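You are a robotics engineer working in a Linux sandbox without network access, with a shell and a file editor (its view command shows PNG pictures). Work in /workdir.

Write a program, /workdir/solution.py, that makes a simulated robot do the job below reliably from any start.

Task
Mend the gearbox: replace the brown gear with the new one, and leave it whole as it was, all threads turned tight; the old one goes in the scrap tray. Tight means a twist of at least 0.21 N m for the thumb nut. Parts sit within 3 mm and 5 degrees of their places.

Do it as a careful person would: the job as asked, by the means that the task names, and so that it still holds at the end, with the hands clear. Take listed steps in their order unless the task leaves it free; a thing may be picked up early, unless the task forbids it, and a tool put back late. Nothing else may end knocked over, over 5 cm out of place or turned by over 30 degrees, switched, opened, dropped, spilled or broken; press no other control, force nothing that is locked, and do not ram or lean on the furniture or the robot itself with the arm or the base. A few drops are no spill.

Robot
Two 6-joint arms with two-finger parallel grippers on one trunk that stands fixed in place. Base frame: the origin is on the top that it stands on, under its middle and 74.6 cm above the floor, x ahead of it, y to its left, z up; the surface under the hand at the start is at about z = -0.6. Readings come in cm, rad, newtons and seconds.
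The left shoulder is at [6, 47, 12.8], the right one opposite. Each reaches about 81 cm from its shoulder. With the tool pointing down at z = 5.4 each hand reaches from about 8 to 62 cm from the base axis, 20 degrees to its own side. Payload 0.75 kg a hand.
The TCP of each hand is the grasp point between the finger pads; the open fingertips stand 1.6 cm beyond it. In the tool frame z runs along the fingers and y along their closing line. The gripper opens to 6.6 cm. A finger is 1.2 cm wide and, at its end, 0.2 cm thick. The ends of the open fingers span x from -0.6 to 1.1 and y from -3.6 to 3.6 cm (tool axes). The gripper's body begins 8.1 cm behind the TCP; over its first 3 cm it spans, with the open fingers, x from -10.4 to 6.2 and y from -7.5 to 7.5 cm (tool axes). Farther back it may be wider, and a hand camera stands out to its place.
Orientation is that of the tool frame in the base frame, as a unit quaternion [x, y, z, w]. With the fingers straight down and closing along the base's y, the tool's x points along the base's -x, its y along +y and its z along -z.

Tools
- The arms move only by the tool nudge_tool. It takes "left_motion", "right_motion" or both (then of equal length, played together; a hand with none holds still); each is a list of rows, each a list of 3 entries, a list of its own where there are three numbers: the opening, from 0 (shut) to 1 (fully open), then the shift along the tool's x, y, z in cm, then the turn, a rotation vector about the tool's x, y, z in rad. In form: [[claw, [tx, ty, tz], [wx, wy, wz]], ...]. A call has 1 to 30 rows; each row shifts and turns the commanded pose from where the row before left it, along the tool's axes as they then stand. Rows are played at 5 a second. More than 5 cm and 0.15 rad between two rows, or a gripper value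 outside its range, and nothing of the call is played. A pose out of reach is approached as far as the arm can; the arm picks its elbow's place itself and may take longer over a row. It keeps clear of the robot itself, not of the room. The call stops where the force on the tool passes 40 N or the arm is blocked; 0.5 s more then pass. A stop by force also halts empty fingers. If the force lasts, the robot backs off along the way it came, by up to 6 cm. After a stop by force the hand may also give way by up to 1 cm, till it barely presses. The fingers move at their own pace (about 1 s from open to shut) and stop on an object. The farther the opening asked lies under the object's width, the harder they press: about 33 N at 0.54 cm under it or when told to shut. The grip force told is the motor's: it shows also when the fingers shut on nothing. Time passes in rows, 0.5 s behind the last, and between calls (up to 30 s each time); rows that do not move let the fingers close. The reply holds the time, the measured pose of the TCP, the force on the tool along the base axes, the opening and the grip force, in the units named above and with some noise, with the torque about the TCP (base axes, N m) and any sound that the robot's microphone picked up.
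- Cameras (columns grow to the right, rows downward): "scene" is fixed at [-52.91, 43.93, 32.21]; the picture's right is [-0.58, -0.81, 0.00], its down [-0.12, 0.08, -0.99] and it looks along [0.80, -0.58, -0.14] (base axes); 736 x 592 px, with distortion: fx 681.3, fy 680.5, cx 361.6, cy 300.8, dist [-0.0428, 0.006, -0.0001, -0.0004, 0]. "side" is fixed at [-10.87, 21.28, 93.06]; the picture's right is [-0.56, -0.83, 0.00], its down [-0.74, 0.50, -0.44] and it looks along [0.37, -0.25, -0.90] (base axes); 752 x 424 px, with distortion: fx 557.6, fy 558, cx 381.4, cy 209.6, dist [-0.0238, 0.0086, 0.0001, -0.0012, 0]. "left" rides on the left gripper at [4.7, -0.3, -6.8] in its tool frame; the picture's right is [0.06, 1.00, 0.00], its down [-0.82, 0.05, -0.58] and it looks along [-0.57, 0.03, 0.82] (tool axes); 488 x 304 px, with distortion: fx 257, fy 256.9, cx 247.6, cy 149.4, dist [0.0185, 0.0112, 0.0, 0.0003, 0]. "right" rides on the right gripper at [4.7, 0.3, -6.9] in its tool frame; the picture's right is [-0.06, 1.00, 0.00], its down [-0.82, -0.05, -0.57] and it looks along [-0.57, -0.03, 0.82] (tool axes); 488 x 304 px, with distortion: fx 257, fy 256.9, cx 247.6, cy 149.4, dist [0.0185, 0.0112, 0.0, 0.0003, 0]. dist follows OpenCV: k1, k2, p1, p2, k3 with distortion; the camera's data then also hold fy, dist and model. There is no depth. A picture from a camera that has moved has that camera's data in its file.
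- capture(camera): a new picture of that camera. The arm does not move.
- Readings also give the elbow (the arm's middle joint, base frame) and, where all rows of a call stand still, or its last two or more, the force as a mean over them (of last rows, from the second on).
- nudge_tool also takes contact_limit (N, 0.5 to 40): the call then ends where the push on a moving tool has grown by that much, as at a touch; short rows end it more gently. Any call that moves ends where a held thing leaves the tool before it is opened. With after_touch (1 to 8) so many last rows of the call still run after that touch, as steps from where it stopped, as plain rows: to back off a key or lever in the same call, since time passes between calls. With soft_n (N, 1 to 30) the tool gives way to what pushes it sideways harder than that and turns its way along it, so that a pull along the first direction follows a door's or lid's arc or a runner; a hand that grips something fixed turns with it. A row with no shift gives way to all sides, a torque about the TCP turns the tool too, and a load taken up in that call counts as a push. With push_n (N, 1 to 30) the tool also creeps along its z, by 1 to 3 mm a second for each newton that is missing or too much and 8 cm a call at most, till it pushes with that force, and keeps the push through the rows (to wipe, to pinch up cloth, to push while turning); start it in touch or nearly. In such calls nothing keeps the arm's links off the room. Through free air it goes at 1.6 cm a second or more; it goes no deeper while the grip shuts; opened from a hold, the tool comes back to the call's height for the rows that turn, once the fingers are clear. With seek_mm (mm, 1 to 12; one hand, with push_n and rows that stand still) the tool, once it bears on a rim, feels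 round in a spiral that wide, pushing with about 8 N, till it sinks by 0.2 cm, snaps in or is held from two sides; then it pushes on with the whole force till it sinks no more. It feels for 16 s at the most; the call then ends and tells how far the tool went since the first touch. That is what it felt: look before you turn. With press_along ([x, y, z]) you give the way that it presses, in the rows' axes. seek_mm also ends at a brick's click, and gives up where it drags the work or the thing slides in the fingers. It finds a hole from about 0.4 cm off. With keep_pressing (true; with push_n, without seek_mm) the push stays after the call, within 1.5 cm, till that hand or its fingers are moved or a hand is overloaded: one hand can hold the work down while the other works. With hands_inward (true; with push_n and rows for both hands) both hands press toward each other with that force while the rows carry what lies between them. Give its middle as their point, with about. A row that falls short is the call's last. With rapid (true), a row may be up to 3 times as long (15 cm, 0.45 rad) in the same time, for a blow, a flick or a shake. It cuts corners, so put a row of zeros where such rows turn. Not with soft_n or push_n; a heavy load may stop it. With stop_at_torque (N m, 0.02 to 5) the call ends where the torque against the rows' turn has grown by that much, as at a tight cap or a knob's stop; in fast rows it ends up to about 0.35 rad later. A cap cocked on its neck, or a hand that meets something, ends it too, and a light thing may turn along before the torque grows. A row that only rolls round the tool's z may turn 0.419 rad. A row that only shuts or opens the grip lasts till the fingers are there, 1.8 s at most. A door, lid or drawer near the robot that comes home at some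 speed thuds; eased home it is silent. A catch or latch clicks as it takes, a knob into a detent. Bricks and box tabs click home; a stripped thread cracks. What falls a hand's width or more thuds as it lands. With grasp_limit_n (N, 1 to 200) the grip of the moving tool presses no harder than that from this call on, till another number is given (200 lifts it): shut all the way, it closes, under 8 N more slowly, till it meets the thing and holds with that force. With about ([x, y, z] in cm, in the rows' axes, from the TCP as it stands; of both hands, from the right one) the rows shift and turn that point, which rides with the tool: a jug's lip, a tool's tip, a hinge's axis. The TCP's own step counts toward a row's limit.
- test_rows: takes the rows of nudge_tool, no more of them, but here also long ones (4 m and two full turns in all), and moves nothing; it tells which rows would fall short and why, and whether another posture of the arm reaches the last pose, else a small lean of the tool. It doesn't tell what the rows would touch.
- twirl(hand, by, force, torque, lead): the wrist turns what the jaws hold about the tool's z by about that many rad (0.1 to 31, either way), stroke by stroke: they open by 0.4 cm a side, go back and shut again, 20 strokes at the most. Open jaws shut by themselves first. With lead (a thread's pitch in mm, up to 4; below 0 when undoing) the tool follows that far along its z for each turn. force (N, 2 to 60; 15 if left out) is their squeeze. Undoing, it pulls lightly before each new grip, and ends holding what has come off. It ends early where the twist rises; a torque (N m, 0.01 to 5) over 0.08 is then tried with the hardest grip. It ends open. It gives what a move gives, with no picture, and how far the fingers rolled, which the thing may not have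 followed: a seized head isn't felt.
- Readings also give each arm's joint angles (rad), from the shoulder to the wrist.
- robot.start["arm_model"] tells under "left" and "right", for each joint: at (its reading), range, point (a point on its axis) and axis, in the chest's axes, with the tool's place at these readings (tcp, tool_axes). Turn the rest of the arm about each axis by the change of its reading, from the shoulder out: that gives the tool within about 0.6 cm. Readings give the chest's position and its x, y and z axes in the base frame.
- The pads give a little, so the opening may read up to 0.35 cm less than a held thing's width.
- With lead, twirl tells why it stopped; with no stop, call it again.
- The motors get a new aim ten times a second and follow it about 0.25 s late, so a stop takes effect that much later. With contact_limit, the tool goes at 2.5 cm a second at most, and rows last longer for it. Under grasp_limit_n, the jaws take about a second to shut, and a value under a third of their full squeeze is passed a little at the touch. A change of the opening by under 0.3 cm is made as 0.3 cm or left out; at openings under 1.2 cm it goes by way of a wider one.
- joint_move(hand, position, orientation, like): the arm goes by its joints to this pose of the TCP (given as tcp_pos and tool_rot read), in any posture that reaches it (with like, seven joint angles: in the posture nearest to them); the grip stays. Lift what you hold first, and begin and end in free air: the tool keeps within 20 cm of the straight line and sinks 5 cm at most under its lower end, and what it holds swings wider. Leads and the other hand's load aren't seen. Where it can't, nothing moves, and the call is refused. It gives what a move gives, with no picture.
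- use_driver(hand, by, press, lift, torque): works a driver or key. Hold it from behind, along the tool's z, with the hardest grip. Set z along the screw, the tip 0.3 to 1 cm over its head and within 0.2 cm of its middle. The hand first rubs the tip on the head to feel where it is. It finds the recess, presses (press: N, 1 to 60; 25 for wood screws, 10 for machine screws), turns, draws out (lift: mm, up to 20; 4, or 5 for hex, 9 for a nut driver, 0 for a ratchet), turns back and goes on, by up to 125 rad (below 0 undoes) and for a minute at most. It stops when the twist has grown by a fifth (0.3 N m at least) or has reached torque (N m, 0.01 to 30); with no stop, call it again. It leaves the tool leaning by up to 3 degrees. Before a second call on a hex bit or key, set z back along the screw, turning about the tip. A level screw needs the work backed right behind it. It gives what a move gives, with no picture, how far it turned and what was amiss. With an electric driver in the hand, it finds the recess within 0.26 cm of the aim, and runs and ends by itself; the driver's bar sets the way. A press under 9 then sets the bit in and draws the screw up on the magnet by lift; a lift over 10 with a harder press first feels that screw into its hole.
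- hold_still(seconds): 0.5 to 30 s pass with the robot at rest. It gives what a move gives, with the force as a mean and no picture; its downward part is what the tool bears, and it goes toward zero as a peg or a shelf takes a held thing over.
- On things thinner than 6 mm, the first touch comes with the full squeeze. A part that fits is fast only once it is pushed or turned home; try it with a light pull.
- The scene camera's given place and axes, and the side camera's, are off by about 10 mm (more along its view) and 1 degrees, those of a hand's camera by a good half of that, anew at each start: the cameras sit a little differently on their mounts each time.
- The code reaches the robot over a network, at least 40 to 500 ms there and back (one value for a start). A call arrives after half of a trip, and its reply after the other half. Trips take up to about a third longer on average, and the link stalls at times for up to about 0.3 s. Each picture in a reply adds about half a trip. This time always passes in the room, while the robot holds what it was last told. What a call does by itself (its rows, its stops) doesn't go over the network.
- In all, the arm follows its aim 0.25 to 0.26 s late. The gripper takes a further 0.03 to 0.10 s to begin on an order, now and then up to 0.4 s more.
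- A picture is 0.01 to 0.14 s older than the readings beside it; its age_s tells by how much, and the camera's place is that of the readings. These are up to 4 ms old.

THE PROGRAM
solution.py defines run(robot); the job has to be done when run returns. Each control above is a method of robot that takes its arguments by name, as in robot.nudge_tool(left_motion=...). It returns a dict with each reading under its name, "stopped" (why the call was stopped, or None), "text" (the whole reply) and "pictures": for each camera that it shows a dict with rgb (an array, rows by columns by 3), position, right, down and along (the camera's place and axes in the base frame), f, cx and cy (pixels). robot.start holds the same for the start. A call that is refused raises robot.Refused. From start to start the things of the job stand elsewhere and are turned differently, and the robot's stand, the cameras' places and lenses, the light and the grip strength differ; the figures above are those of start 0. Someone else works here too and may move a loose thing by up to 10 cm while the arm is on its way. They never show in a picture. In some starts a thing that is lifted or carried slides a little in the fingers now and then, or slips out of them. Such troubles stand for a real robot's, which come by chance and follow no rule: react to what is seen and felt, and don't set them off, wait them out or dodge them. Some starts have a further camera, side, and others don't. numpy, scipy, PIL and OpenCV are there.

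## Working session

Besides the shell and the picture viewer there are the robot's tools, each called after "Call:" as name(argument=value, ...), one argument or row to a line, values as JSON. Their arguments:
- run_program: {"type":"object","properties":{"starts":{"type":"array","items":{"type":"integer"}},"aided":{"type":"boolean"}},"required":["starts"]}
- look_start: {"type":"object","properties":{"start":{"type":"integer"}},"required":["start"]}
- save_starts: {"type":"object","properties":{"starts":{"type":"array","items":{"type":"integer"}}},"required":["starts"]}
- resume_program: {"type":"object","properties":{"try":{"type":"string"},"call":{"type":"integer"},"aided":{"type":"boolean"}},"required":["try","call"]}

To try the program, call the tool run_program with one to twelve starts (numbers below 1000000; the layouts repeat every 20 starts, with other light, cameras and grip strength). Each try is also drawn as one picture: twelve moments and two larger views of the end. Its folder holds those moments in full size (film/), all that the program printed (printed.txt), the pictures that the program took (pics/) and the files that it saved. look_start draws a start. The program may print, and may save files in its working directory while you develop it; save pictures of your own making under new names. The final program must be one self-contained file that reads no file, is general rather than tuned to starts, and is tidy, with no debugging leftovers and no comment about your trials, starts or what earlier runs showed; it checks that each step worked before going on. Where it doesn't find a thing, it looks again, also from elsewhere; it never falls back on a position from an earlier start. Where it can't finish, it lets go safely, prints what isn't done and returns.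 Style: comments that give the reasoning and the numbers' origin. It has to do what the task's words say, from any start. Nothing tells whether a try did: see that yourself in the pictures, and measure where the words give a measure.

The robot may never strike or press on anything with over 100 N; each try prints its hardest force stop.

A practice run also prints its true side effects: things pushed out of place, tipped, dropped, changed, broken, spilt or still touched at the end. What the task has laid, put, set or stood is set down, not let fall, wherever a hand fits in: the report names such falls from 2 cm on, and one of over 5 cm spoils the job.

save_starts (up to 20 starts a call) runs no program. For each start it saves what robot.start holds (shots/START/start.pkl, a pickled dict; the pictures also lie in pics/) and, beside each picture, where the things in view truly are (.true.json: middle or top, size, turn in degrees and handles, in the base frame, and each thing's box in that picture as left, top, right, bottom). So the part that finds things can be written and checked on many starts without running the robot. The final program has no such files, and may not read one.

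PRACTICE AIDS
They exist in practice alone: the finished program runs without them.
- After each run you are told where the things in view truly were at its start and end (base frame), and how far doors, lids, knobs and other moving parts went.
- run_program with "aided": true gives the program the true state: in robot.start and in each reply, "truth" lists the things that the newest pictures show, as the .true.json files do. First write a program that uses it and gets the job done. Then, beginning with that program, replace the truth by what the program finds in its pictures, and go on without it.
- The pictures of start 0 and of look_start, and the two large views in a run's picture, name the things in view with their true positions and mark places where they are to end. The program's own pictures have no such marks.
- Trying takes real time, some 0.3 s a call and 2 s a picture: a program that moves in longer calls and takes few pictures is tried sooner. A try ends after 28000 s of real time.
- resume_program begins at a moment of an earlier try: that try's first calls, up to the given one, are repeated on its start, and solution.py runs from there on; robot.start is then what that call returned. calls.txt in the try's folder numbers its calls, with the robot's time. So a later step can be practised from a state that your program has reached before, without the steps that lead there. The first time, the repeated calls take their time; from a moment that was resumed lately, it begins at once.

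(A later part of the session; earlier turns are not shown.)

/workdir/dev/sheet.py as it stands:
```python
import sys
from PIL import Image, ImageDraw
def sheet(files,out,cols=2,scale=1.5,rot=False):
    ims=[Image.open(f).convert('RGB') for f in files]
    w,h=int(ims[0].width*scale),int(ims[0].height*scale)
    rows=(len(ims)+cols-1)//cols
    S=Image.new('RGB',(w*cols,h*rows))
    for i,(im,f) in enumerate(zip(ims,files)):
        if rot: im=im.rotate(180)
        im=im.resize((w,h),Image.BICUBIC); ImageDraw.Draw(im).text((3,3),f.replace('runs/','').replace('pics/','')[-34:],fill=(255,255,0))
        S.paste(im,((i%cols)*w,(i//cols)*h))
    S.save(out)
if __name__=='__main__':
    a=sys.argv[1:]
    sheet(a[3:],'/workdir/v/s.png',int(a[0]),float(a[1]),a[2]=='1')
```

```bash
cd /workdir; sed -n '/CHECKPOINT cal/,$p' runs/008*/out.txt | tr -s ' '; python3 dev/sheet.py 3 0.7 0 $(ls runs/008*/v*.jpg | tail -9)
```

```text
[15] CHECKPOINT cal
[18] learn [2] px 5 hits 201 share 0.97 [-0.02 -0.01 -0.04] [-0.32 -0.13 -0.01]
[18] locate hand wheel hits 146 share 0.84 [-5.49 -0.01 5.22 -0.04 0.35] true [-5.52 -0.02 5.18 -0.12 0. ]
[24] settle 6 [ 0.01 -0.04 -0.01] [-0.11 0.13 0.39]
[26] settle 1 [ 0.04 -0. 0.04] [ 0.13 -0.31 0.16]
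[27] STATE grip left tool [-5.19 -0.05 8.15 0. 0.32] w 4.98 19.0 F [ 0.9 -0.5 5.8] T [ 0.08 -0.05 0.03] lag [ 4. 7. 2. 1. 1. -5.] part [-5.49 -0.01 5.22 -0.04 0.35] true [-5.52 -0.02 5.18 -0.12 0. ]
[28] learn [2] px 4 hits 177 share 0.96 [-0.01 -0.02 -0.01] [-0.15 -0.13 0.01]
[28] locate hand wheel hits 145 share 0.81 [-5.46 -0.02 5.21 0.01 0.25] true [-5.52 -0.02 5.18 -0.12 0. ]
[29] STATE pull left tool [-5.28 -0.07 8.26 0.08 0.53] w 4.98 19.5 F [ 2. -2.1 -2.7] T [-0.09 -0.02 -0.05] lag [ 0. -15. -9. 1. 2. -6.] part [-5.56 -0.07 5.33 0.03 0.15] true [-5.64 -0.1 5.28 -0.12 0. ]
[30] STATE pull left tool [-5.33 -0.06 8.8 0.07 0.49] w 4.98 19.9 F [ 1.4 -1.9 -2.8] T [-0.09 0. 0. ] lag [ -1. -12. -12. 0. 3. -4.] part [-5.61 -0.07 5.87 0.03 0.16] true [-5.64 -0.1 5.78 -0.12 0. ]
[31] STATE pull left tool [-5.31 -0.07 9.22 0.08 0.47] w 4.98 18.8 F [ 0.7 -2.1 -2.8] T [-0.06 0.02 0.02] lag [ -2. -14. -13. -1. 6. -5.] part [-5.59 -0.07 6.28 0.03 0.17] true [-5.64 -0.1 6.28 -0.12 0. ]
[32] STATE pull left tool [-5.39 -0.08 9.69 0. 0.58] w 4.98 19.0 F [-0.2 0. -3.9] T [-0.04 0.02 0.01] lag [ -2. -12. -16. -3. 5. -3.] part [-5.67 -0.08 6.76 -0.04 0.07] true [-5.74 -0.08 6.68 -0.12 0. ]
[33] STATE pull left tool [-5.46 -0.05 10.42 0.07 0.92] w 4.98 19.6 F [ 0.1 0.2 -3.5] T [-0.05 0. 0.03] lag [ -1. -17. -18. -3. 6. -3.] part [-5.76 -0.06 7.49 0.03 0.29] true [-5.74 -0.08 7.48 -0.12 1. ]
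[34] learn [2] px 3 hits 147 share 0.97 [ 0. -0.02 0.02] [-0.11 0.03 0.02]
[34] locate hand wheel hits 161 share 0.91 [-5.8 -0.07 7.52 0.24 0.95] true [-5.74 -0.08 7.48 -0.12 1. ] inhand [-0.28 0.01 -2.93 0.17 0.31]
[36] learn [2] px 9 hits 37 share 0.74 [-0.11 0.02 -0.08] [-0.17 -0.22 -0.04]
[36] locate hand wheel hits 165 share 0.92 [-12.02 11.85 0.81 -0.14 0.3 ] true [-12.03 11.91 0.88 -0.12 1. ] inhand [-0.29 0.01 -2.93 -0.07 0.22]
[37] STATE put left tool [-11.83 11.91 3.16 -0.02 0.16] w 4.98 19.1 F [ 1.1 -0.5 1.6] T [ 0.03 0.04 -0.05] lag [ 6. 9. -2. -3. 4. 5.] part [-12.13 11.92 0.23 -0.09 0.17] true [-12.23 11.95 0.28 -0.12 0. ]
[38] STATE put left tool [-11.81 11.95 2.87 -0.06 0.18] w 4.98 19.8 F [-0.7 0.8 0.9] T [ 0.01 0.02 -0.05] lag [ 7. 7. -10. -4. 2. 7.] part [-12.1 11.96 -0.06 -0.13 0.15] true [-12.11 12.03 -0.02 -0.12 0. ]
[39] STATE put left tool [-11.79 11.96 2.83 -0.07 0.18] w 4.98 19.5 F [-2.7 4.8 5. ] T [ 0.12 0.15 -0.08] lag [ 7. 12. -7. -4. -5. 7.] part [-12.09 11.97 -0.1 -0.14 0.15] true [-12.11 12.03 -0.02 -0.12 0. ]
[40] STATE put left tool [-11.7 11.99 2.81 -0.09 0.21] w 4.98 19.4 F [ 0.3 -0.7 12.8] T [ 0.21 0.23 -0.15] lag [ 6. 18. 5. -3. -7. 7.] part [-11.98 12. -0.12 -0.16 0.29] true [-12.11 12.03 -0.02 -0.12 0. ]
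[42] STATE open left tool [-11.83 11.84 2.85 0.1 0.37] w 6.58 0.0 F [-1. 2.1 0.1] T [-0.07 -0.02 0.02] lag [ 4. 6. -11. -2. -1. 0.] part [-12.02 11.98 -0.11 0.11 0.12] true [-12.11 12.03 -0.02 -0.12 0. ]
[44] learn [2] px 4 hits 55 share 0.41 [-0.02 0.02 0.02] [-0.14 -0.02 -0.01]
[44] locate hand wheel hits 149 share 0.96 [-12.04 11.95 -0.16 0.21 0.11] true [-12.11 12.03 -0.02 -0.12 0. ]
[47] learn [2] px 5 hits 194 share 0.92 [-0.03 0.04 0.07] [-0.22 -0.02 -0.08]
[47] locate thumb nut hits 93 share 0.90 [-10.87 0.01 4.99 0.03 0.17] true [-10.8 0.01 4.88 -0.12 0. ]
[48] settle 1 [ 0.06 -0.01 0.09] [-0.07 -0.42 0.03]
[55] settle 6 [ 0.01 0.02 -0.09] [-0.03 0.28 -0.16]
[56] learn [2] px 4 hits 185 share 0.88 [0.01 0.02 0.02] [-0.15 -0.11 -0.07]
[56] locate thumb nut hits 116 share 0.93 [-10.9 -0.02 4.99 0.22 0.32] true [-10.8 0.01 4.88 -0.12 0. ]
[56] CHECKPOINT nut
[57] STATE grip left tool [-10.74 -0.04 6.98 0. 0.19] w 2.88 33.1 F [-1.1 2.6 -0.1] T [0.02 0.07 0.06] lag [ 4. 7. -5. 1. -0. -1.] part [-10.9 -0.02 4.99 0.22 0.32] true [-10.8 0.01 4.98 -0.12 0. ]
[58] REPLY twirl 161.3 {'stopped': 'the grip shut on nothing', 'fingers rolled': -0.82, 'strokes': 2}
[58] STATE twirl left tool [ -9.83 -2.13 6.52 121.93 2.34] w 0.0 23.3 F [1. 0.4 0.7] T [ 0.07 -0.04 0. ] lag [ 0. 0. -0. 0. -0. -0.] part [-10.9 -0.02 4.99 0.22 0.32] true [-10.8 0.01 4.98 57.88 0. ]
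[59] learn [2] px 5 hits 123 share 0.97 [ 0.02 0. -0.01] [-0.09 0.2 0.26]
[59] locate thumb nut NOTHING
[59] CHECKPOINT tw
```

View /workdir/v/s.png

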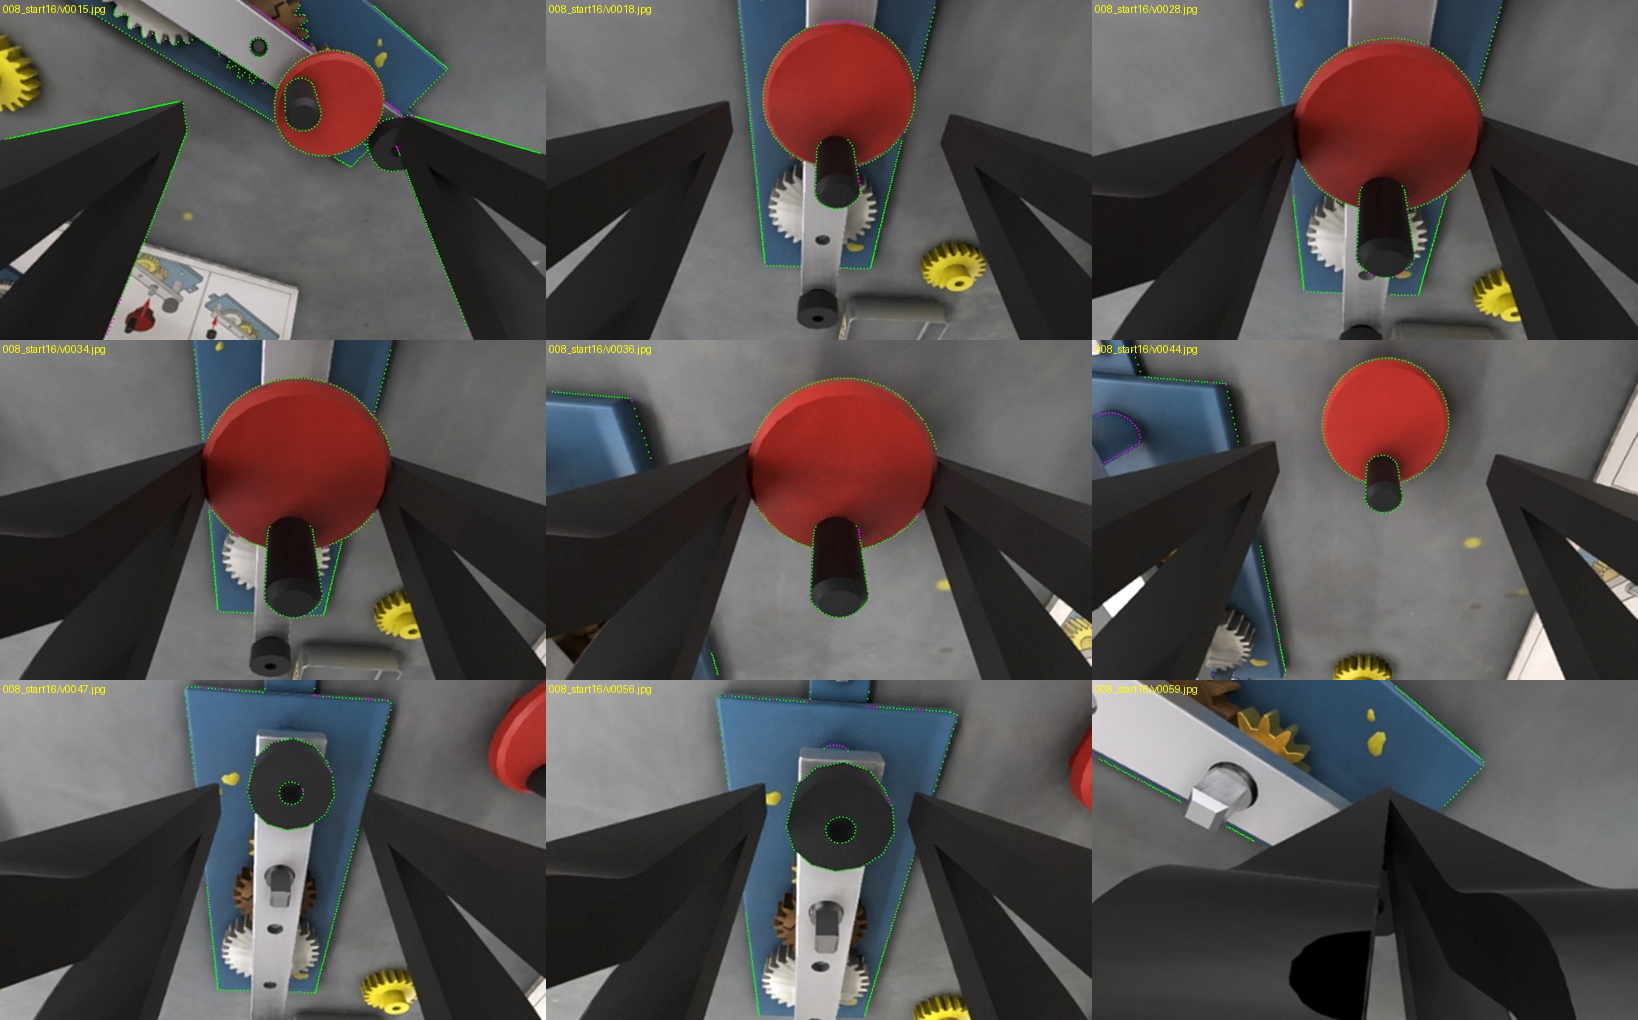

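```bash
cd /workdir/dev && wc -l src/*.py *.py && cat src/10_math.py src/20_shape.py src/25_parts.py
```

```text
   68 src/10_math.py
   97 src/20_shape.py
   75 src/25_parts.py
  182 src/30_view.py
   32 src/35_fit.py
  174 src/40_arm.py
  138 src/50_cell.py
   15 build.py
   30 bundle.py
   70 dbg.py
   32 e1.py
   13 ec.py
   23 ex0.py
   30 geo.py
   27 kin0.py
   23 lib.py
   33 rec.py
   15 sheet.py
    7 truth.py
 1084 total
import re

import cv2
import numpy as np
from scipy import ndimage
from scipy.spatial.transform import Rotation

# ----------------------------------------------------------------------------
# Poses are 4 x 4 matrices. Lengths are in cm, angles in rad.
# ----------------------------------------------------------------------------

DEG = np.pi / 180
DOWN = np.diag([-1.0, 1.0, -1.0, 1.0])  # fingers down, closing along y
inv = np.linalg.inv
norm = np.linalg.norm


def pose(position=(0, 0, 0), turn=(0, 0, 0)):
    """A pose from a position and a rotation vector."""
    result = np.eye(4)
    result[:3, :3] = cv2.Rodrigues(np.array(turn, float))[0]
    result[:3, 3] = position
    return result


def upright(x=0.0, y=0.0, z=0.0, yaw=0.0):
    return pose((x, y, z), (0, 0, yaw))


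def turn_of(frame):
    return Rotation.from_matrix(frame[:3, :3]).as_rotvec()


def yaw_of(frame):
    """Heading, read off the y axis so that it also serves a downward tool."""
    return np.arctan2(-frame[0, 1], frame[1, 1])


def tilt_of(frame):
    return np.arccos(np.clip(frame[2, 2], -1, 1))


def gap(goal, now):
    """The shift and the turn, along the outer axes, from one pose to another."""
    return np.r_[goal[:3, 3] - now[:3, 3], turn_of(goal[:3, :3] @ now[:3, :3].T)]


def nudged(frame, step):
    """The reverse of gap."""
    result = pose(turn=step[3:]) @ frame
    result[:3, 3] = frame[:3, 3] + step[:3]
    return result


def raised(frame, by):
    return upright(z=by) @ frame


def carry(frame, points):
    return np.asarray(points, float) @ frame[:3, :3].T + frame[:3, 3]


def wrap(angle, period=2 * np.pi):
    return (angle + period / 2) % period - period / 2


def unit(vectors):
    return vectors / np.maximum(norm(vectors, axis=-1, keepdims=True), 1e-9)
# ----------------------------------------------------------------------------
# Shapes: unions of convex solids, whose outlines are matched to the pictures.
# ----------------------------------------------------------------------------

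TABLE, BLUE, RED, YELLOW, BROWN, WHITE, STEEL, BLACK, HOLE, FINGER, UNSURE = range(11)

# Typical RGB of each material in a hand camera, with the table's grey as 1.
COLOURS = np.array([
    (1.0, 1.0, 1.0), (0.42, 0.75, 1.02), (1.65, 0.45, 0.43), (1.55, 1.35, 0.3),
    (0.95, 0.62, 0.33), (1.8, 1.8, 1.7), (1.6, 1.6, 1.6), (0.42, 0.42, 0.42),
    (0.15, 0.15, 0.15), (0.3, 0.3, 0.3), (1.0, 1.0, 1.0)])


def lathe(material, profile, x=0.0, y=0.0, sides=24):
    """A round solid from its (radius, height) profile, bottom first."""
    angles = np.arange(sides) * 2 * np.pi / sides
    return material, np.array([
        np.c_[x + r * np.cos(angles), y + r * np.sin(angles), np.full(sides, z)]
        for r, z in profile])


def rod(material, radius, low, high, x=0.0, y=0.0, sides=16):
    return lathe(material, [(radius, low), (radius, high)], x, y, sides)


def prism(material, corners, low, high):
    return material, np.array([np.c_[corners, np.full(len(corners), z)] for z in (low, high)])


def block(material, half_x, half_y, low, high, x=0.0, y=0.0, bevel=0.0):
    """A box; a bevel stands in for its rounded top and bottom edges."""
    signs = np.array([(1, 1), (-1, 1), (-1, -1), (1, -1)])
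    levels = [(0, low), (0, high)]
    if bevel:
        levels = [(bevel, low), (0, low + bevel), (0, high - bevel), (bevel, high)]
    return material, np.array([
        np.c_[signs * (half_x - inset, half_y - inset) + (x, y), np.full(4, z)]
        for inset, z in levels])


def hole(radius, height, x=0.0):
    """A bore's mouth, as a dark film on the face."""
    return rod(HOLE, radius, height - 0.004, height + 0.004, x)


class Shape:
    """Convex solids, each given as a material and a stack of vertex rings."""

    def __init__(self, solids):
        vertices, planes, edges, self.first_face = [], [], [], []
        for number, (_, rings) in enumerate(solids):
            levels, sides = rings.shape[:2]
            v0, f0 = len(vertices), len(planes)
            self.first_face.append(f0)
            vertices.extend(rings.reshape(-1, 3))
            middle = rings.mean((0, 1))
            faces = [rings[0], rings[-1]]
            for level in range(levels):
                for side in range(sides):
                    after, before = (side + 1) % sides, (side - 1) % sides
                    here, wall = v0 + level * sides, f0 + 2 + level * sides
                    below = wall - sides + side if level else f0
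                    above = wall + side if level < levels - 1 else f0 + 1
                    edges.append((here + side, here + after, below, above, number))
                    if level < levels - 1:
                        faces.append(np.r_[rings[level, [side, after]],
                                           rings[level + 1, [after, side]]])
                        edges.append((here + side, here + sides + side, wall + before, above, number))
            for face in faces:
                centre = face.mean(0)
                normal = unit(np.cross(face - centre, np.roll(face, -1, 0) - centre).sum(0))
                normal *= np.sign(normal @ (centre - middle))
                planes.append(np.r_[normal, normal @ centre])
        self.vertices, self.planes, self.edges = map(np.array, (vertices, planes, edges))
        self.materials = np.array([material for material, _ in solids])
        self.middles = np.array([rings.mean((0, 1)) for _, rings in solids])
        self.low, self.high = self.vertices.min(0), self.vertices.max(0)

    def outline(self, eye):
        """The edges between a face turned to the eye and one turned away."""
        front = self.planes[:, :3] @ eye > self.planes[:, 3]
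        return self.edges[front[self.edges[:, 2]] != front[self.edges[:, 3]]]

    def cast(self, eye, rays):
        """For each ray the depth of its first hit (inf for none) and the solid hit."""
        depth, solid = np.full(len(rays), np.inf), np.zeros(len(rays), int)
        with np.errstate(divide="ignore", invalid="ignore"):
            a, b = (self.low - eye) / rays, (self.high - eye) / rays
            near = np.minimum(a, b).max(1) < np.maximum(a, b).min(1)
            if near.any():
                slope = (self.planes[:, :3] @ rays[near].T).astype(np.float32)
                reach = (self.planes[:, 3] - self.planes[:, :3] @ eye).astype(np.float32)[:, None] / slope
                enter = np.maximum.reduceat(np.where(slope < 0, reach, -np.inf), self.first_face)
                leave = np.minimum.reduceat(np.where(slope >= 0, reach, np.inf), self.first_face)
                enter[(enter > leave) | (leave < 0)] = np.inf
                depth[near], solid[near] = enter.min(0), enter.argmin(0)
        return depth, solid
# ----------------------------------------------------------------------------
# The parts, as measured in close pictures. The work frame is the gearbox's:
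# on the table under the bar's middle, x from the wheel's end to the other.
# A part's own frame is in the middle of its foot.
# ----------------------------------------------------------------------------

STUD_X, PINION_X, GEAR_X, LARGE_X = 10.8, -5.5, -1.45, 4.6
GEAR_Z, BAR_Z, NUT_Z, WHEEL_Z = 1.4, 3.95, 4.95, 5.2  # the seats
PIN_TOP, STUD_TOP, SQUARE_TOP = 4.6, 5.9, 6.7
PINION_TEETH, GEAR_TEETH, LARGE_TEETH = 12, 20, 28


def gear_solids(material, teeth, hub=1.1):
    radius = teeth * 0.25 / 2  # module 2.5 mm
    tooth = [(radius - 0.35, -0.25, 0), (radius + 0.218, -0.073, 0),
             (radius + 0.218, 0.073, 0), (radius - 0.35, 0.25, 0)]
    return [rod(material, radius - 0.285, 0, 1.2, sides=teeth), rod(material, hub, 1, 2.4, sides=24)] + [
        prism(material, carry(upright(yaw=2 * np.pi * k / teeth), tooth)[:, :2], 0, 1.2)
        for k in range(teeth)]


def finger(side, spare=0.0):
    """A finger in the tool's frame when shut, widened by spare."""
    sections = ((-0.123, 0.86, -0.01, 0.144, 1.465), (-2.539, 2.236, 0.633, 2.849, -5))
    return Shape([(UNSURE if spare else FINGER, np.array([
        [(x, side * y, z + spare) for x, y in (
            (back - spare, inner - spare), (front + spare, inner - spare),
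            (front + spare, outer + spare), (back - spare, outer + spare))]
        for back, front, inner, outer, z in sections]))])


FINGERS = [finger(-1), finger(1)]
FINGER_MASKS = [finger(-1, 0.1), finger(1, 0.1)]
PLATE = Shape(
    [block(BLUE, 12.98, 4.79, 0, 1.0, bevel=0.1), block(BLUE, 15.18, 1.17, 0, 0.35)]
    + [rod(UNSURE, 0.6, 0.3, 0.65, x) for x in (-14.1, 14.1)]
    + [rod(STEEL, 0.8, 1, BAR_Z, x) for x in (-STUD_X, STUD_X)]
    + [rod(STEEL, 0.4, BAR_Z, STUD_TOP, x) for x in (-STUD_X, STUD_X)]
    + [rod(STEEL, 0.4, 1, PIN_TOP, x) for x in (GEAR_X, LARGE_X)]
    + [rod(STEEL, 0.7, 1, GEAR_Z, GEAR_X)])
BAR = Shape([block(STEEL, 12.2, 1.295, 0, 1.0, bevel=0.04), hole(0.8, 1.0, PINION_X)]
            + [hole(0.464, 1.0, x) for x in (-STUD_X, GEAR_X, LARGE_X, STUD_X)])
NUT = Shape([rod(BLACK, 1.495, 0.47, 1.7, sides=12), rod(BLACK, 0.9, 0, 0.6), hole(0.42, 1.7)])
WHEEL = Shape([lathe(RED, [(2.34, 1.645), (2.595, 1.9), (2.595, 2.5), (2.34, 2.757)], sides=40),
               block(RED, 1.25, 1.25, 0, 2.0),
               lathe(BLACK, [(0.695, 2.7), (0.695, 5.0), (0.495, 5.21)], 1.7)])
OLD_GEAR = Shape(gear_solids(BROWN, GEAR_TEETH) + [hole(0.44, 2.4)])
NEW_GEAR = Shape(gear_solids(YELLOW, GEAR_TEETH) + [hole(0.44, 2.4)])
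LARGE_GEAR = Shape(gear_solids(WHITE, LARGE_TEETH))
PINION = Shape(gear_solids(YELLOW, PINION_TEETH, 1.0)
               + [rod(STEEL, 0.7, 2.4, 3.8), block(STEEL, 0.5, 0.5, 3.8, 5.3)])
TRAY = Shape([block(UNSURE, 6.5, 0.15, 0, 2.5, y=y) for y in (-4.85, 4.85)]
             + [block(UNSURE, 0.15, 5.0, 0, 2.5, x=x) for x in (-6.35, 6.35)])


class Part:
    """A thing and where it is believed to be: in the work frame, or in a hand."""

    def __init__(self, name, shape, period, seat=None):
        self.name, self.shape, self.seat = name, shape, seat
        self.period = period  # the turn after which it looks the same
        self.local, self.holder = seat, None

    @property
    def place(self):
        return self.holder.tool @ self.local if self.holder else self.local

    @place.setter
    def place(self, frame):
        self.local = inv(self.holder.tool) @ frame if self.holder else frame

    def pass_to(self, holder):
        frame = self.place
        self.holder = holder
        self.place = frame
```

```bash
cd /workdir/dev && cat src/30_view.py src/35_fit.py src/40_arm.py
```

```text
# ----------------------------------------------------------------------------
# Pictures
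# ----------------------------------------------------------------------------

def features(rgb):
    """Log brightness and two hue axes: shadows change only the first."""
    red, green, blue = np.moveaxis(rgb, -1, 0)
    total = red + green + blue + 0.25  # the offset calms the grain of dark pixels
    return np.stack([0.3 * np.log(total), 1.5 * (red - blue) / total,
                     (2 * green - red - blue) / total], -1)


LOOKS = features(COLOURS)


class View:
    """One picture, scaled so that the grey table is (1, 1, 1)."""

    def __init__(self, picture, grey=None):
        raw = np.asarray(picture["rgb"], np.float32)
        self.size = np.array(raw.shape[1::-1])
        self.focal = np.array([picture["f"], picture.get("fy", picture["f"])])
        self.centre = np.array([picture["cx"], picture["cy"]])
        self.lens = np.array(picture.get("dist", np.zeros(5)), float)
        axes = np.array([picture["right"], picture["down"], picture["along"]]).T
        self.camera = pose(picture["position"], turn_of(axes))
        self.grey = self.find_grey(raw) if grey is None else grey
        self.rgb = (raw / self.grey).astype(np.float32)
        self.features = features(cv2.GaussianBlur(self.rgb, (0, 0), 0.7))

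    def find_grey(self, raw):
        """The table is the commonest dull colour that is not as dark as the robot."""
        pixels = np.mgrid[0:self.size[0]:4, 0:self.size[1]:4].reshape(2, -1).T
        spots = self.on_level(pixels, 0.0)
        colours = raw[pixels[:, 1], pixels[:, 0]]
        light = colours.mean(1)
        dull = (np.ptp(colours, axis=1) < 0.4 * light) & (light > 0.3 * np.percentile(light, 95))
        near = dull & (norm(spots[:, :2] - (15, 0), axis=1) < 45)
        keep = near if near.sum() > 200 else light > np.median(light) - 1
        # The white leaflet may outnumber the table, so stay in the darker part.
        keep &= light <= 1.35 * np.percentile(light[keep], 25)
        return np.maximum(np.median(colours[keep], 0), 10)

    def project(self, points):
        """Pixels of points that are given in the camera's frame."""
        flat = np.clip(points[..., :2] / np.maximum(points[..., 2:], 0.2), -2.5, 2.5)
        x, y = flat[..., :1], flat[..., 1:]
        k1, k2, p1, p2, k3 = self.lens
        r2 = x * x + y * y
        flat = flat * (1 + r2 * (k1 + r2 * (k2 + r2 * k3)) + 2 * p1 * y + 2 * p2 * x) + r2 * (p2, p1)
        return flat * self.focal + self.centre

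    def pixels_of(self, points):
        return self.project(carry(inv(self.camera), points))

    def rays(self, pixels):
        """Rays in the camera's frame, of depth 1."""
        matrix = np.diag([*self.focal, 1.0])
        matrix[:2, 2] = self.centre
        flat = cv2.undistortPoints(np.array(pixels, float).reshape(-1, 1, 2), matrix, self.lens)
        return np.c_[flat[:, 0], np.ones(len(flat))]

    def on_level(self, pixels, height):
        """Where the pixels' rays meet a level plane (far off if they do not)."""
        rays = self.rays(pixels) @ self.camera[:3, :3].T
        reach = (height - self.camera[2, 3]) / np.minimum(rays[:, 2:], -1e-3)
        return self.camera[:3, 3] + rays * reach

    def inside(self, pixels, margin=2):
        return ((pixels > margin) & (pixels < self.size - 1 - margin)).all(-1)

    @staticmethod
    def sample(image, pixels):
        return cv2.remap(image, pixels.astype(np.float32), None, cv2.INTER_LINEAR,
                         borderMode=cv2.BORDER_REPLICATE)

    def cast(self, bodies, pixels):
        """Body number (-1: none), solid, material and depth seen at each pixel.

        A body is a shape with its pose in the camera's frame.
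        """
        count = len(pixels)
        body, solid = np.full(count, -1), np.zeros(count, int)
        material, depth = np.full(count, TABLE), np.full(count, np.inf)
        rays = self.rays(pixels) if count else np.zeros((0, 3))
        for number, (shape, place) in enumerate(bodies):
            reach, hit = shape.cast(inv(place)[:3, 3], rays @ place[:3, :3])
            nearer = reach < depth
            body[nearer], solid[nearer], depth[nearer] = number, hit[nearer], reach[nearer]
            material[nearer] = shape.materials[hit[nearer]]
        return body, solid, material, depth


class Outline:
    """Points on the visible outline of some bodies, and the edges found near them."""

    def __init__(self, view, bodies, chosen, reach):
        """Search reach pixels to either side of the chosen bodies' outlines."""
        spacing = 3.0 if reach < 6 else 5.0
        pieces = [self.trace(view, number, *bodies[number], spacing) for number in chosen]
        body, solid, points, pixels, normals, depth, where = map(np.concatenate, zip(*pieces))
        within = view.cast(bodies, pixels - 0.6 * normals)
        keep = (within[0] == body) & ((within[1] == solid) | (abs(within[3] - depth) < 0.1))
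        body, points, pixels, normals, depth, where, inner = (
            values[keep] for values in (body, points, pixels, normals, depth, where, within[2]))
        # An edge counts where two unlike materials meet, each wider than the blur.
        deeper = view.cast(bodies, pixels - 2.2 * normals)[2]
        _, _, outer, behind = view.cast(bodies, pixels + 0.6 * normals)
        farther = view.cast(bodies, pixels + 2.2 * normals)[2]
        contrast = LOOKS[inner] - LOOKS[outer]
        keep = ((deeper == inner) & (farther == outer) & (behind > depth - 0.3)
                & (inner != UNSURE) & (outer != UNSURE) & (norm(contrast, axis=1) > 0.12))
        self.body, self.points, self.pixels, self.normals, self.where, self.inner, self.outer = (
            values[keep] for values in (body, points, pixels, normals, where, inner, outer))
        self.offsets, self.weights = np.zeros(0), np.zeros(0)
        if keep.any():
            self.search(view, contrast[keep], reach)
        self.found = self.pixels + self.normals * self.offsets[:, None]

    @staticmethod
    def trace(view, number, shape, place, spacing):
        edges = shape.outline(inv(place)[:3, 3])
        ends = view.project(carry(place, shape.vertices))[edges[:, :2]]
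        lengths = np.minimum(norm(ends[:, 1] - ends[:, 0], axis=1), 900) + 1e-9
        total = np.cumsum(lengths)
        marks = np.arange(spacing / 2, total[-1] if len(total) else 0, spacing)
        index = np.searchsorted(total, marks)
        share = 1 - (total[index] - marks) / lengths[index]
        edges = edges[index]
        first, second = shape.vertices[edges[:, 0]], shape.vertices[edges[:, 1]]
        points = first + share[:, None] * (second - first)
        seen = carry(place, points)
        pixels = view.project(seen)
        along = unit(view.project(carry(place, points + 0.01 * unit(second - first))) - pixels)
        normals = along[:, ::-1] * (1, -1)
        inward = view.project(carry(place, points + 0.01 * (shape.middles[edges[:, 4]] - points))) - pixels
        normals *= -np.sign((normals * inward).sum(1))[:, None]
        keep = view.inside(pixels, 4) & (seen[:, 2] > 1)
        return [values[keep] for values in (
            np.full(len(points), number), edges[:, 4], points, pixels, normals, seen[:, 2],
            np.c_[edges[:, :2], share])]

    def search(self, view, contrast, reach):
        step = 0.5 if reach < 10 else 1.0
        offsets = np.arange(-reach - 2, reach + 2 + step / 2, step)
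        lines = self.pixels[:, None] + offsets[:, None] * self.normals[:, None]
        # Where the hue differs, trust it rather than the shading.
        coloured = norm(contrast[:, 1:], axis=1) > 0.2
        aim = contrast * np.where(coloured[:, None], (0.3, 1, 1), 1)
        profile = (view.sample(view.features, lines) * aim[:, None]).sum(2)
        profile /= (aim * contrast).sum(1)[:, None]
        blur = max(0.7, reach / 10)
        fall = -ndimage.gaussian_filter1d(profile, blur / step, order=1, mode="nearest") / step
        fall *= 2.5 * np.hypot(blur, 1.2)  # now about 1 at an edge of the expected contrast
        peaks = (fall >= np.roll(fall, 1, 1)) & (fall > np.roll(fall, -1, 1)) & (abs(offsets) <= reach)
        merit = np.where(peaks, np.minimum(fall, 0.9), 0) * np.exp(-0.7 * (offsets / reach) ** 2)
        best = merit.argmax(1)
        rows = np.arange(len(best))
        self.offsets = offsets[best]
        self.weights = np.clip((fall[rows, best] - 0.2) / 0.3, 0, 1) * peaks[rows, best]
        # Ratios shift a blurred edge to its darker side; the plain colours do not.
        near = np.arange(-2.5, 2.6, 0.5)
        for _ in range(2):
            lines = self.pixels[:, None] + (self.offsets[:, None] + near)[..., None] * self.normals[:, None]
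            colours = view.sample(view.rgb, lines)
            change = colours[:, :2].mean(1) - colours[:, -2:].mean(1)
            change -= 0.7 * coloured[:, None] * change.mean(1, keepdims=True)
            slope = np.maximum(-np.diff((colours * change[:, None]).sum(2)), 0) ** 2 + 1e-12
            self.offsets = self.offsets + slope @ (near[:-1] + 0.25) / slope.sum(1)

    def misfit(self, view, places):
        """Each point's distance from its edge in pixels, and how that changes.

        The change is per shift and per turn of the point about the camera,
        along the camera's axes.
        """
        places = np.asarray(places)[self.body]
        seen = np.einsum("nij,nj->ni", places[:, :3, :3], self.points) + places[:, :3, 3]
        error = ((self.found - view.project(seen)) * self.normals).sum(1)
        across = self.normals * view.focal / seen[:, 2:]
        pull = np.c_[across, -(across * seen[:, :2]).sum(1) / seen[:, 2]]
        return error, np.c_[pull, np.cross(seen, pull)]
def fit(view, bodies, chosen, doubt, reaches):
    """Move the chosen bodies as one until their outline lies on the picture's edges.

    doubt is the covariance of that move (in the camera's frame). Gives the move,
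    the information that the edges hold about it, the number of outline points
    that met an edge, and their share of all that should have.
    """
    prior, move = inv(doubt), np.eye(4)
    information, hits = np.zeros((6, 6)), np.zeros(0)

    def places():
        return [move @ place if k in chosen else place for k, (_, place) in enumerate(bodies)]

    for reach in reaches:
        outline = Outline(view, [(body[0], place) for body, place in zip(bodies, places())], chosen, reach)
        for round_ in range(5):
            error, change = outline.misfit(view, places())
            # Single points are good to 0.3 px, but neighbours share their errors.
            weights = outline.weights / (1 + (error / max(reach / (1 + round_), 0.8)) ** 2) ** 2
            weights /= max(reach / 4, 0.7) ** 2
            information = (change.T * weights) @ change
            so_far = np.r_[move[:3, 3], turn_of(move)]
            step = np.linalg.solve(information + prior, (change.T * weights) @ error - prior @ so_far)
            move = pose(step[:3], step[3:]) @ move
        hits = outline.weights * (abs(outline.misfit(view, places())[0]) < 0.9)
    view.__dict__.setdefault("drawn", []).append(outline)  #DBG
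    return move, information, hits.sum(), hits.sum() / max(len(hits), 1)


def reaches_for(pixels):
    """Search widths from this many pixels down to the blur's."""
    return [reach for reach in (32, 20, 12, 7) if reach < 1.6 * pixels] + [4, 2.5]
# ----------------------------------------------------------------------------
# The arms
# ----------------------------------------------------------------------------

class Trouble(Exception):
    """A step did not work."""


class Chain:
    """An arm's kinematics, from robot.start["arm_model"]."""

    JOINTS = [0, 1, 3, 4, 5, 6]  # the third reading is a dummy

    def __init__(self, start, side):
        model = start["arm_model"][side]
        chest = pose(start["chest position"], turn_of(np.array(start["chest axes"]).T))
        self.zero = np.array(model["at"])[self.JOINTS]
        self.limits = np.array(model["range"])[self.JOINTS]
        self.points = carry(chest, model["point"])[self.JOINTS]
        self.axes = unit(np.array(model["axis"])[self.JOINTS]) @ chest[:3, :3].T
        self.home = chest @ pose(model["tcp"], turn_of(np.array(model["tool_axes"]).T))

    def forward(self, joints):
        """The tool's pose and its Jacobian."""
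        link, axes, points = np.eye(4), [], []
        for axis, point, angle in zip(self.axes, self.points, joints - self.zero):
            axes.append(link[:3, :3] @ axis)
            points.append(carry(link, point))
            hinge = pose(turn=axis * angle)
            hinge[:3, 3] = point - hinge[:3, :3] @ point
            link = link @ hinge
        tool = link @ self.home
        return tool, np.c_[np.cross(axes, tool[:3, 3] - points), axes].T

    def inverse(self, goal, joints):
        for _ in range(40):
            tool, jacobian = self.forward(joints)
            step = np.linalg.lstsq(jacobian, gap(goal, tool), rcond=1e-5)[0]
            joints = joints + step * min(1, 0.4 / (abs(step).max() + 1e-12))
            if abs(step).max() < 1e-5:
                break
        return joints


class Arm:
    """One arm, commanded by where its fingers truly are in the work frame."""

    # How far each joint trails its command through friction (measured by
    # reversing it in small steps).
    SLACK = np.array([5.0, 7.5, 5.0, 2.0, 0.0, 3.5]) * 1e-3
    OPEN = 6.6

    def __init__(self, cell, side, first_state):
        self.cell, self.side = cell, side
        self.outward = 1 if side == "left" else -1
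        self.chain = Chain(cell.robot.start, side)
        # This arm's share of the cell's error state.
        bounds = first_state + np.array([0, 6, 8, 11, 17, 23])
        self.offsets, self.sag, self.foot, self.mount, self.play = map(slice, bounds, bounds[1:])
        # The fingertips are off by millimetres though the wrist is off by degrees,
        # so the errors of the first three joints must mostly make up for the wrist's.
        levers = self.chain.forward(self.chain.zero)[1][:3]
        self.coupling = np.eye(6)
        self.coupling[:3, 3:] = -0.8 * np.linalg.solve(levers[:, :3], levers[:, 3:])
        self.mounts = []  # the camera's given pose on the tool, once per picture
        self.lag = np.zeros(6)  # commanded less measured joint angles
        self.opening = self.OPEN
        self.read(cell.robot.start)

    def read(self, reply):
        side = self.side
        self.reading = pose(reply[side + "_tcp_pos"], Rotation.from_quat(reply[side + "_tool_rot"]).as_rotvec())
        # The pose is told more finely than the joint angles are.
        self.joints = self.chain.inverse(self.reading, np.array(reply[side + "_joint angles"])[Chain.JOINTS])
        self.width, self.squeeze = reply[side + "_grip_width"], reply[side + "_grasp_force"]
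        self.force, self.torque = np.array(reply[side + "_wrist_force"]), np.array(reply[side + "_torque"])

    def bend(self, joints, state):
        """True less measured joint angles: zero errors, and sag that grows with the lever."""
        levers = self.chain.forward(joints)[1][2, 1:3] / 40
        return self.coupling @ state[self.offsets] + np.r_[0, state[self.sag] * levers, 0, 0, 0]

    def true_tool(self, joints, state):
        tool = self.chain.forward(joints + self.bend(joints, state))[0]
        return nudged(inv(upright(*state[:4])) @ pose(state[self.foot]) @ tool, state[self.play])

    def true_mount(self, state):
        given = np.median(self.mounts, 0)
        return pose(given[:3], given[3:]) @ pose(state[self.mount][:3], state[self.mount][3:])

    @property
    def tool(self):
        return self.true_tool(self.joints, self.cell.state)

    def joints_for(self, goal, near):
        state = self.cell.state
        goal = pose(-state[self.foot]) @ self.cell.work @ nudged(goal, -state[self.play])
        joints = self.chain.inverse(goal, near)
        return joints - self.bend(joints, state)

    def play_rows(self, commands, rest=1, **options):
        """Send commanded joint angles as rows; gives why it stopped, if it did."""
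        before = self.chain.forward(self.joints + self.lag)[0]
        rows = []
        for joints in list(commands) + [commands[-1]] * rest:
            after = self.chain.forward(joints)[0]
            step = inv(before) @ after
            rows.append([float(np.clip(self.opening / self.OPEN, 0, 1)),
                         step[:3, 3].round(4).tolist(), turn_of(step).round(5).tolist()])
            before = after
        for first in range(0, len(rows), 30):
            reply = self.cell.call("nudge_tool", **{self.side + "_motion": rows[first:first + 30]}, **options)
            if reply["stopped"]:
                self.lag = np.zeros(6)
                return reply["stopped"]
        self.lag = commands[-1] - self.joints
        return None

    def move(self, goals, pace=3.0, free=True, rest=1, **options):
        """Go along straight lines through the goals, pace cm a row at most.

        Each joint's command leads by its slack in the way that it moves. In free
        air no joint can trail by more, which keeps the reckoned lag honest.
        """
        corners = [self.tool] + list(np.reshape(goals, (-1, 4, 4)))
        steps = [gap(b, a) for a, b in zip(corners, corners[1:])]
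        costs = np.array([max(norm(s[:3]) / pace, norm(s[3:]) / 0.115, 1e-6) for s in steps])
        total = np.cumsum(costs)
        speeds = np.ones(int(np.ceil(total[-1])))
        if len(speeds) > 1:
            speeds = np.r_[0.5, speeds[1:], 0.55, 0.2]  # ease in and out
        joints, lag, commands = self.joints, self.lag, []
        for mark in np.cumsum(speeds) / speeds.sum() * total[-1]:
            leg = min(np.searchsorted(total, mark), len(steps) - 1)
            share = 1 - (total[leg] - mark) / costs[leg]
            target = self.joints_for(nudged(corners[leg], steps[leg] * share), joints)
            change = target - joints
            lag = lag + np.clip(abs(change) / 1e-3, 0, 1) ** 2 * (np.sign(change) * self.SLACK - lag)
            lag = np.clip(lag, -self.SLACK, self.SLACK)
            joints = target
            commands.append(joints + lag)
        if abs(self.lag).max() > 0.025:
            commands.insert(0, self.joints)  # first let go of a push
        stopped = self.play_rows(commands, rest, **options)
        if free:
            self.lag = np.clip(self.lag, -self.SLACK, self.SLACK)
        return stopped

    def settle(self, goal, within=0.07, height=0.2, tries=6):
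        """Creep up to a pose in free air; gives whether it got there.

        The wrist joints stick and then jump, so small shifts are left to the others.
        """
        for attempt in range(tries + 1):
            error = gap(goal, self.tool)
            square = norm(error[3:]) < 0.9 * DEG
            done = square and norm(error[:2]) < within and abs(error[2]) < height
            if done or attempt == tries:
                dbg("settle", attempt, error[:3], error[3:] / DEG)  #DBG
                return done
            if not square or norm(error[:3]) > 0.8:
                self.move(goal, pace=1.0)
                continue
            change = np.linalg.solve(self.chain.forward(self.joints)[1][:3, :3],
                                     self.cell.work[:3, :3] @ error[:3])
            lag = self.lag.copy()
            worth = abs(change) > np.minimum((0.0007, 0.001, 0.0015), 0.99 * abs(change).max())
            lag[:3] = np.where(worth, change + np.sign(change) * self.SLACK[:3], lag[:3])
            self.play_rows([self.joints + lag])
            self.lag = np.clip(self.lag, -self.SLACK, self.SLACK)

    def grip(self, opening, **options):
        self.opening = opening
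        self.play_rows([self.joints + self.lag], **options)
```

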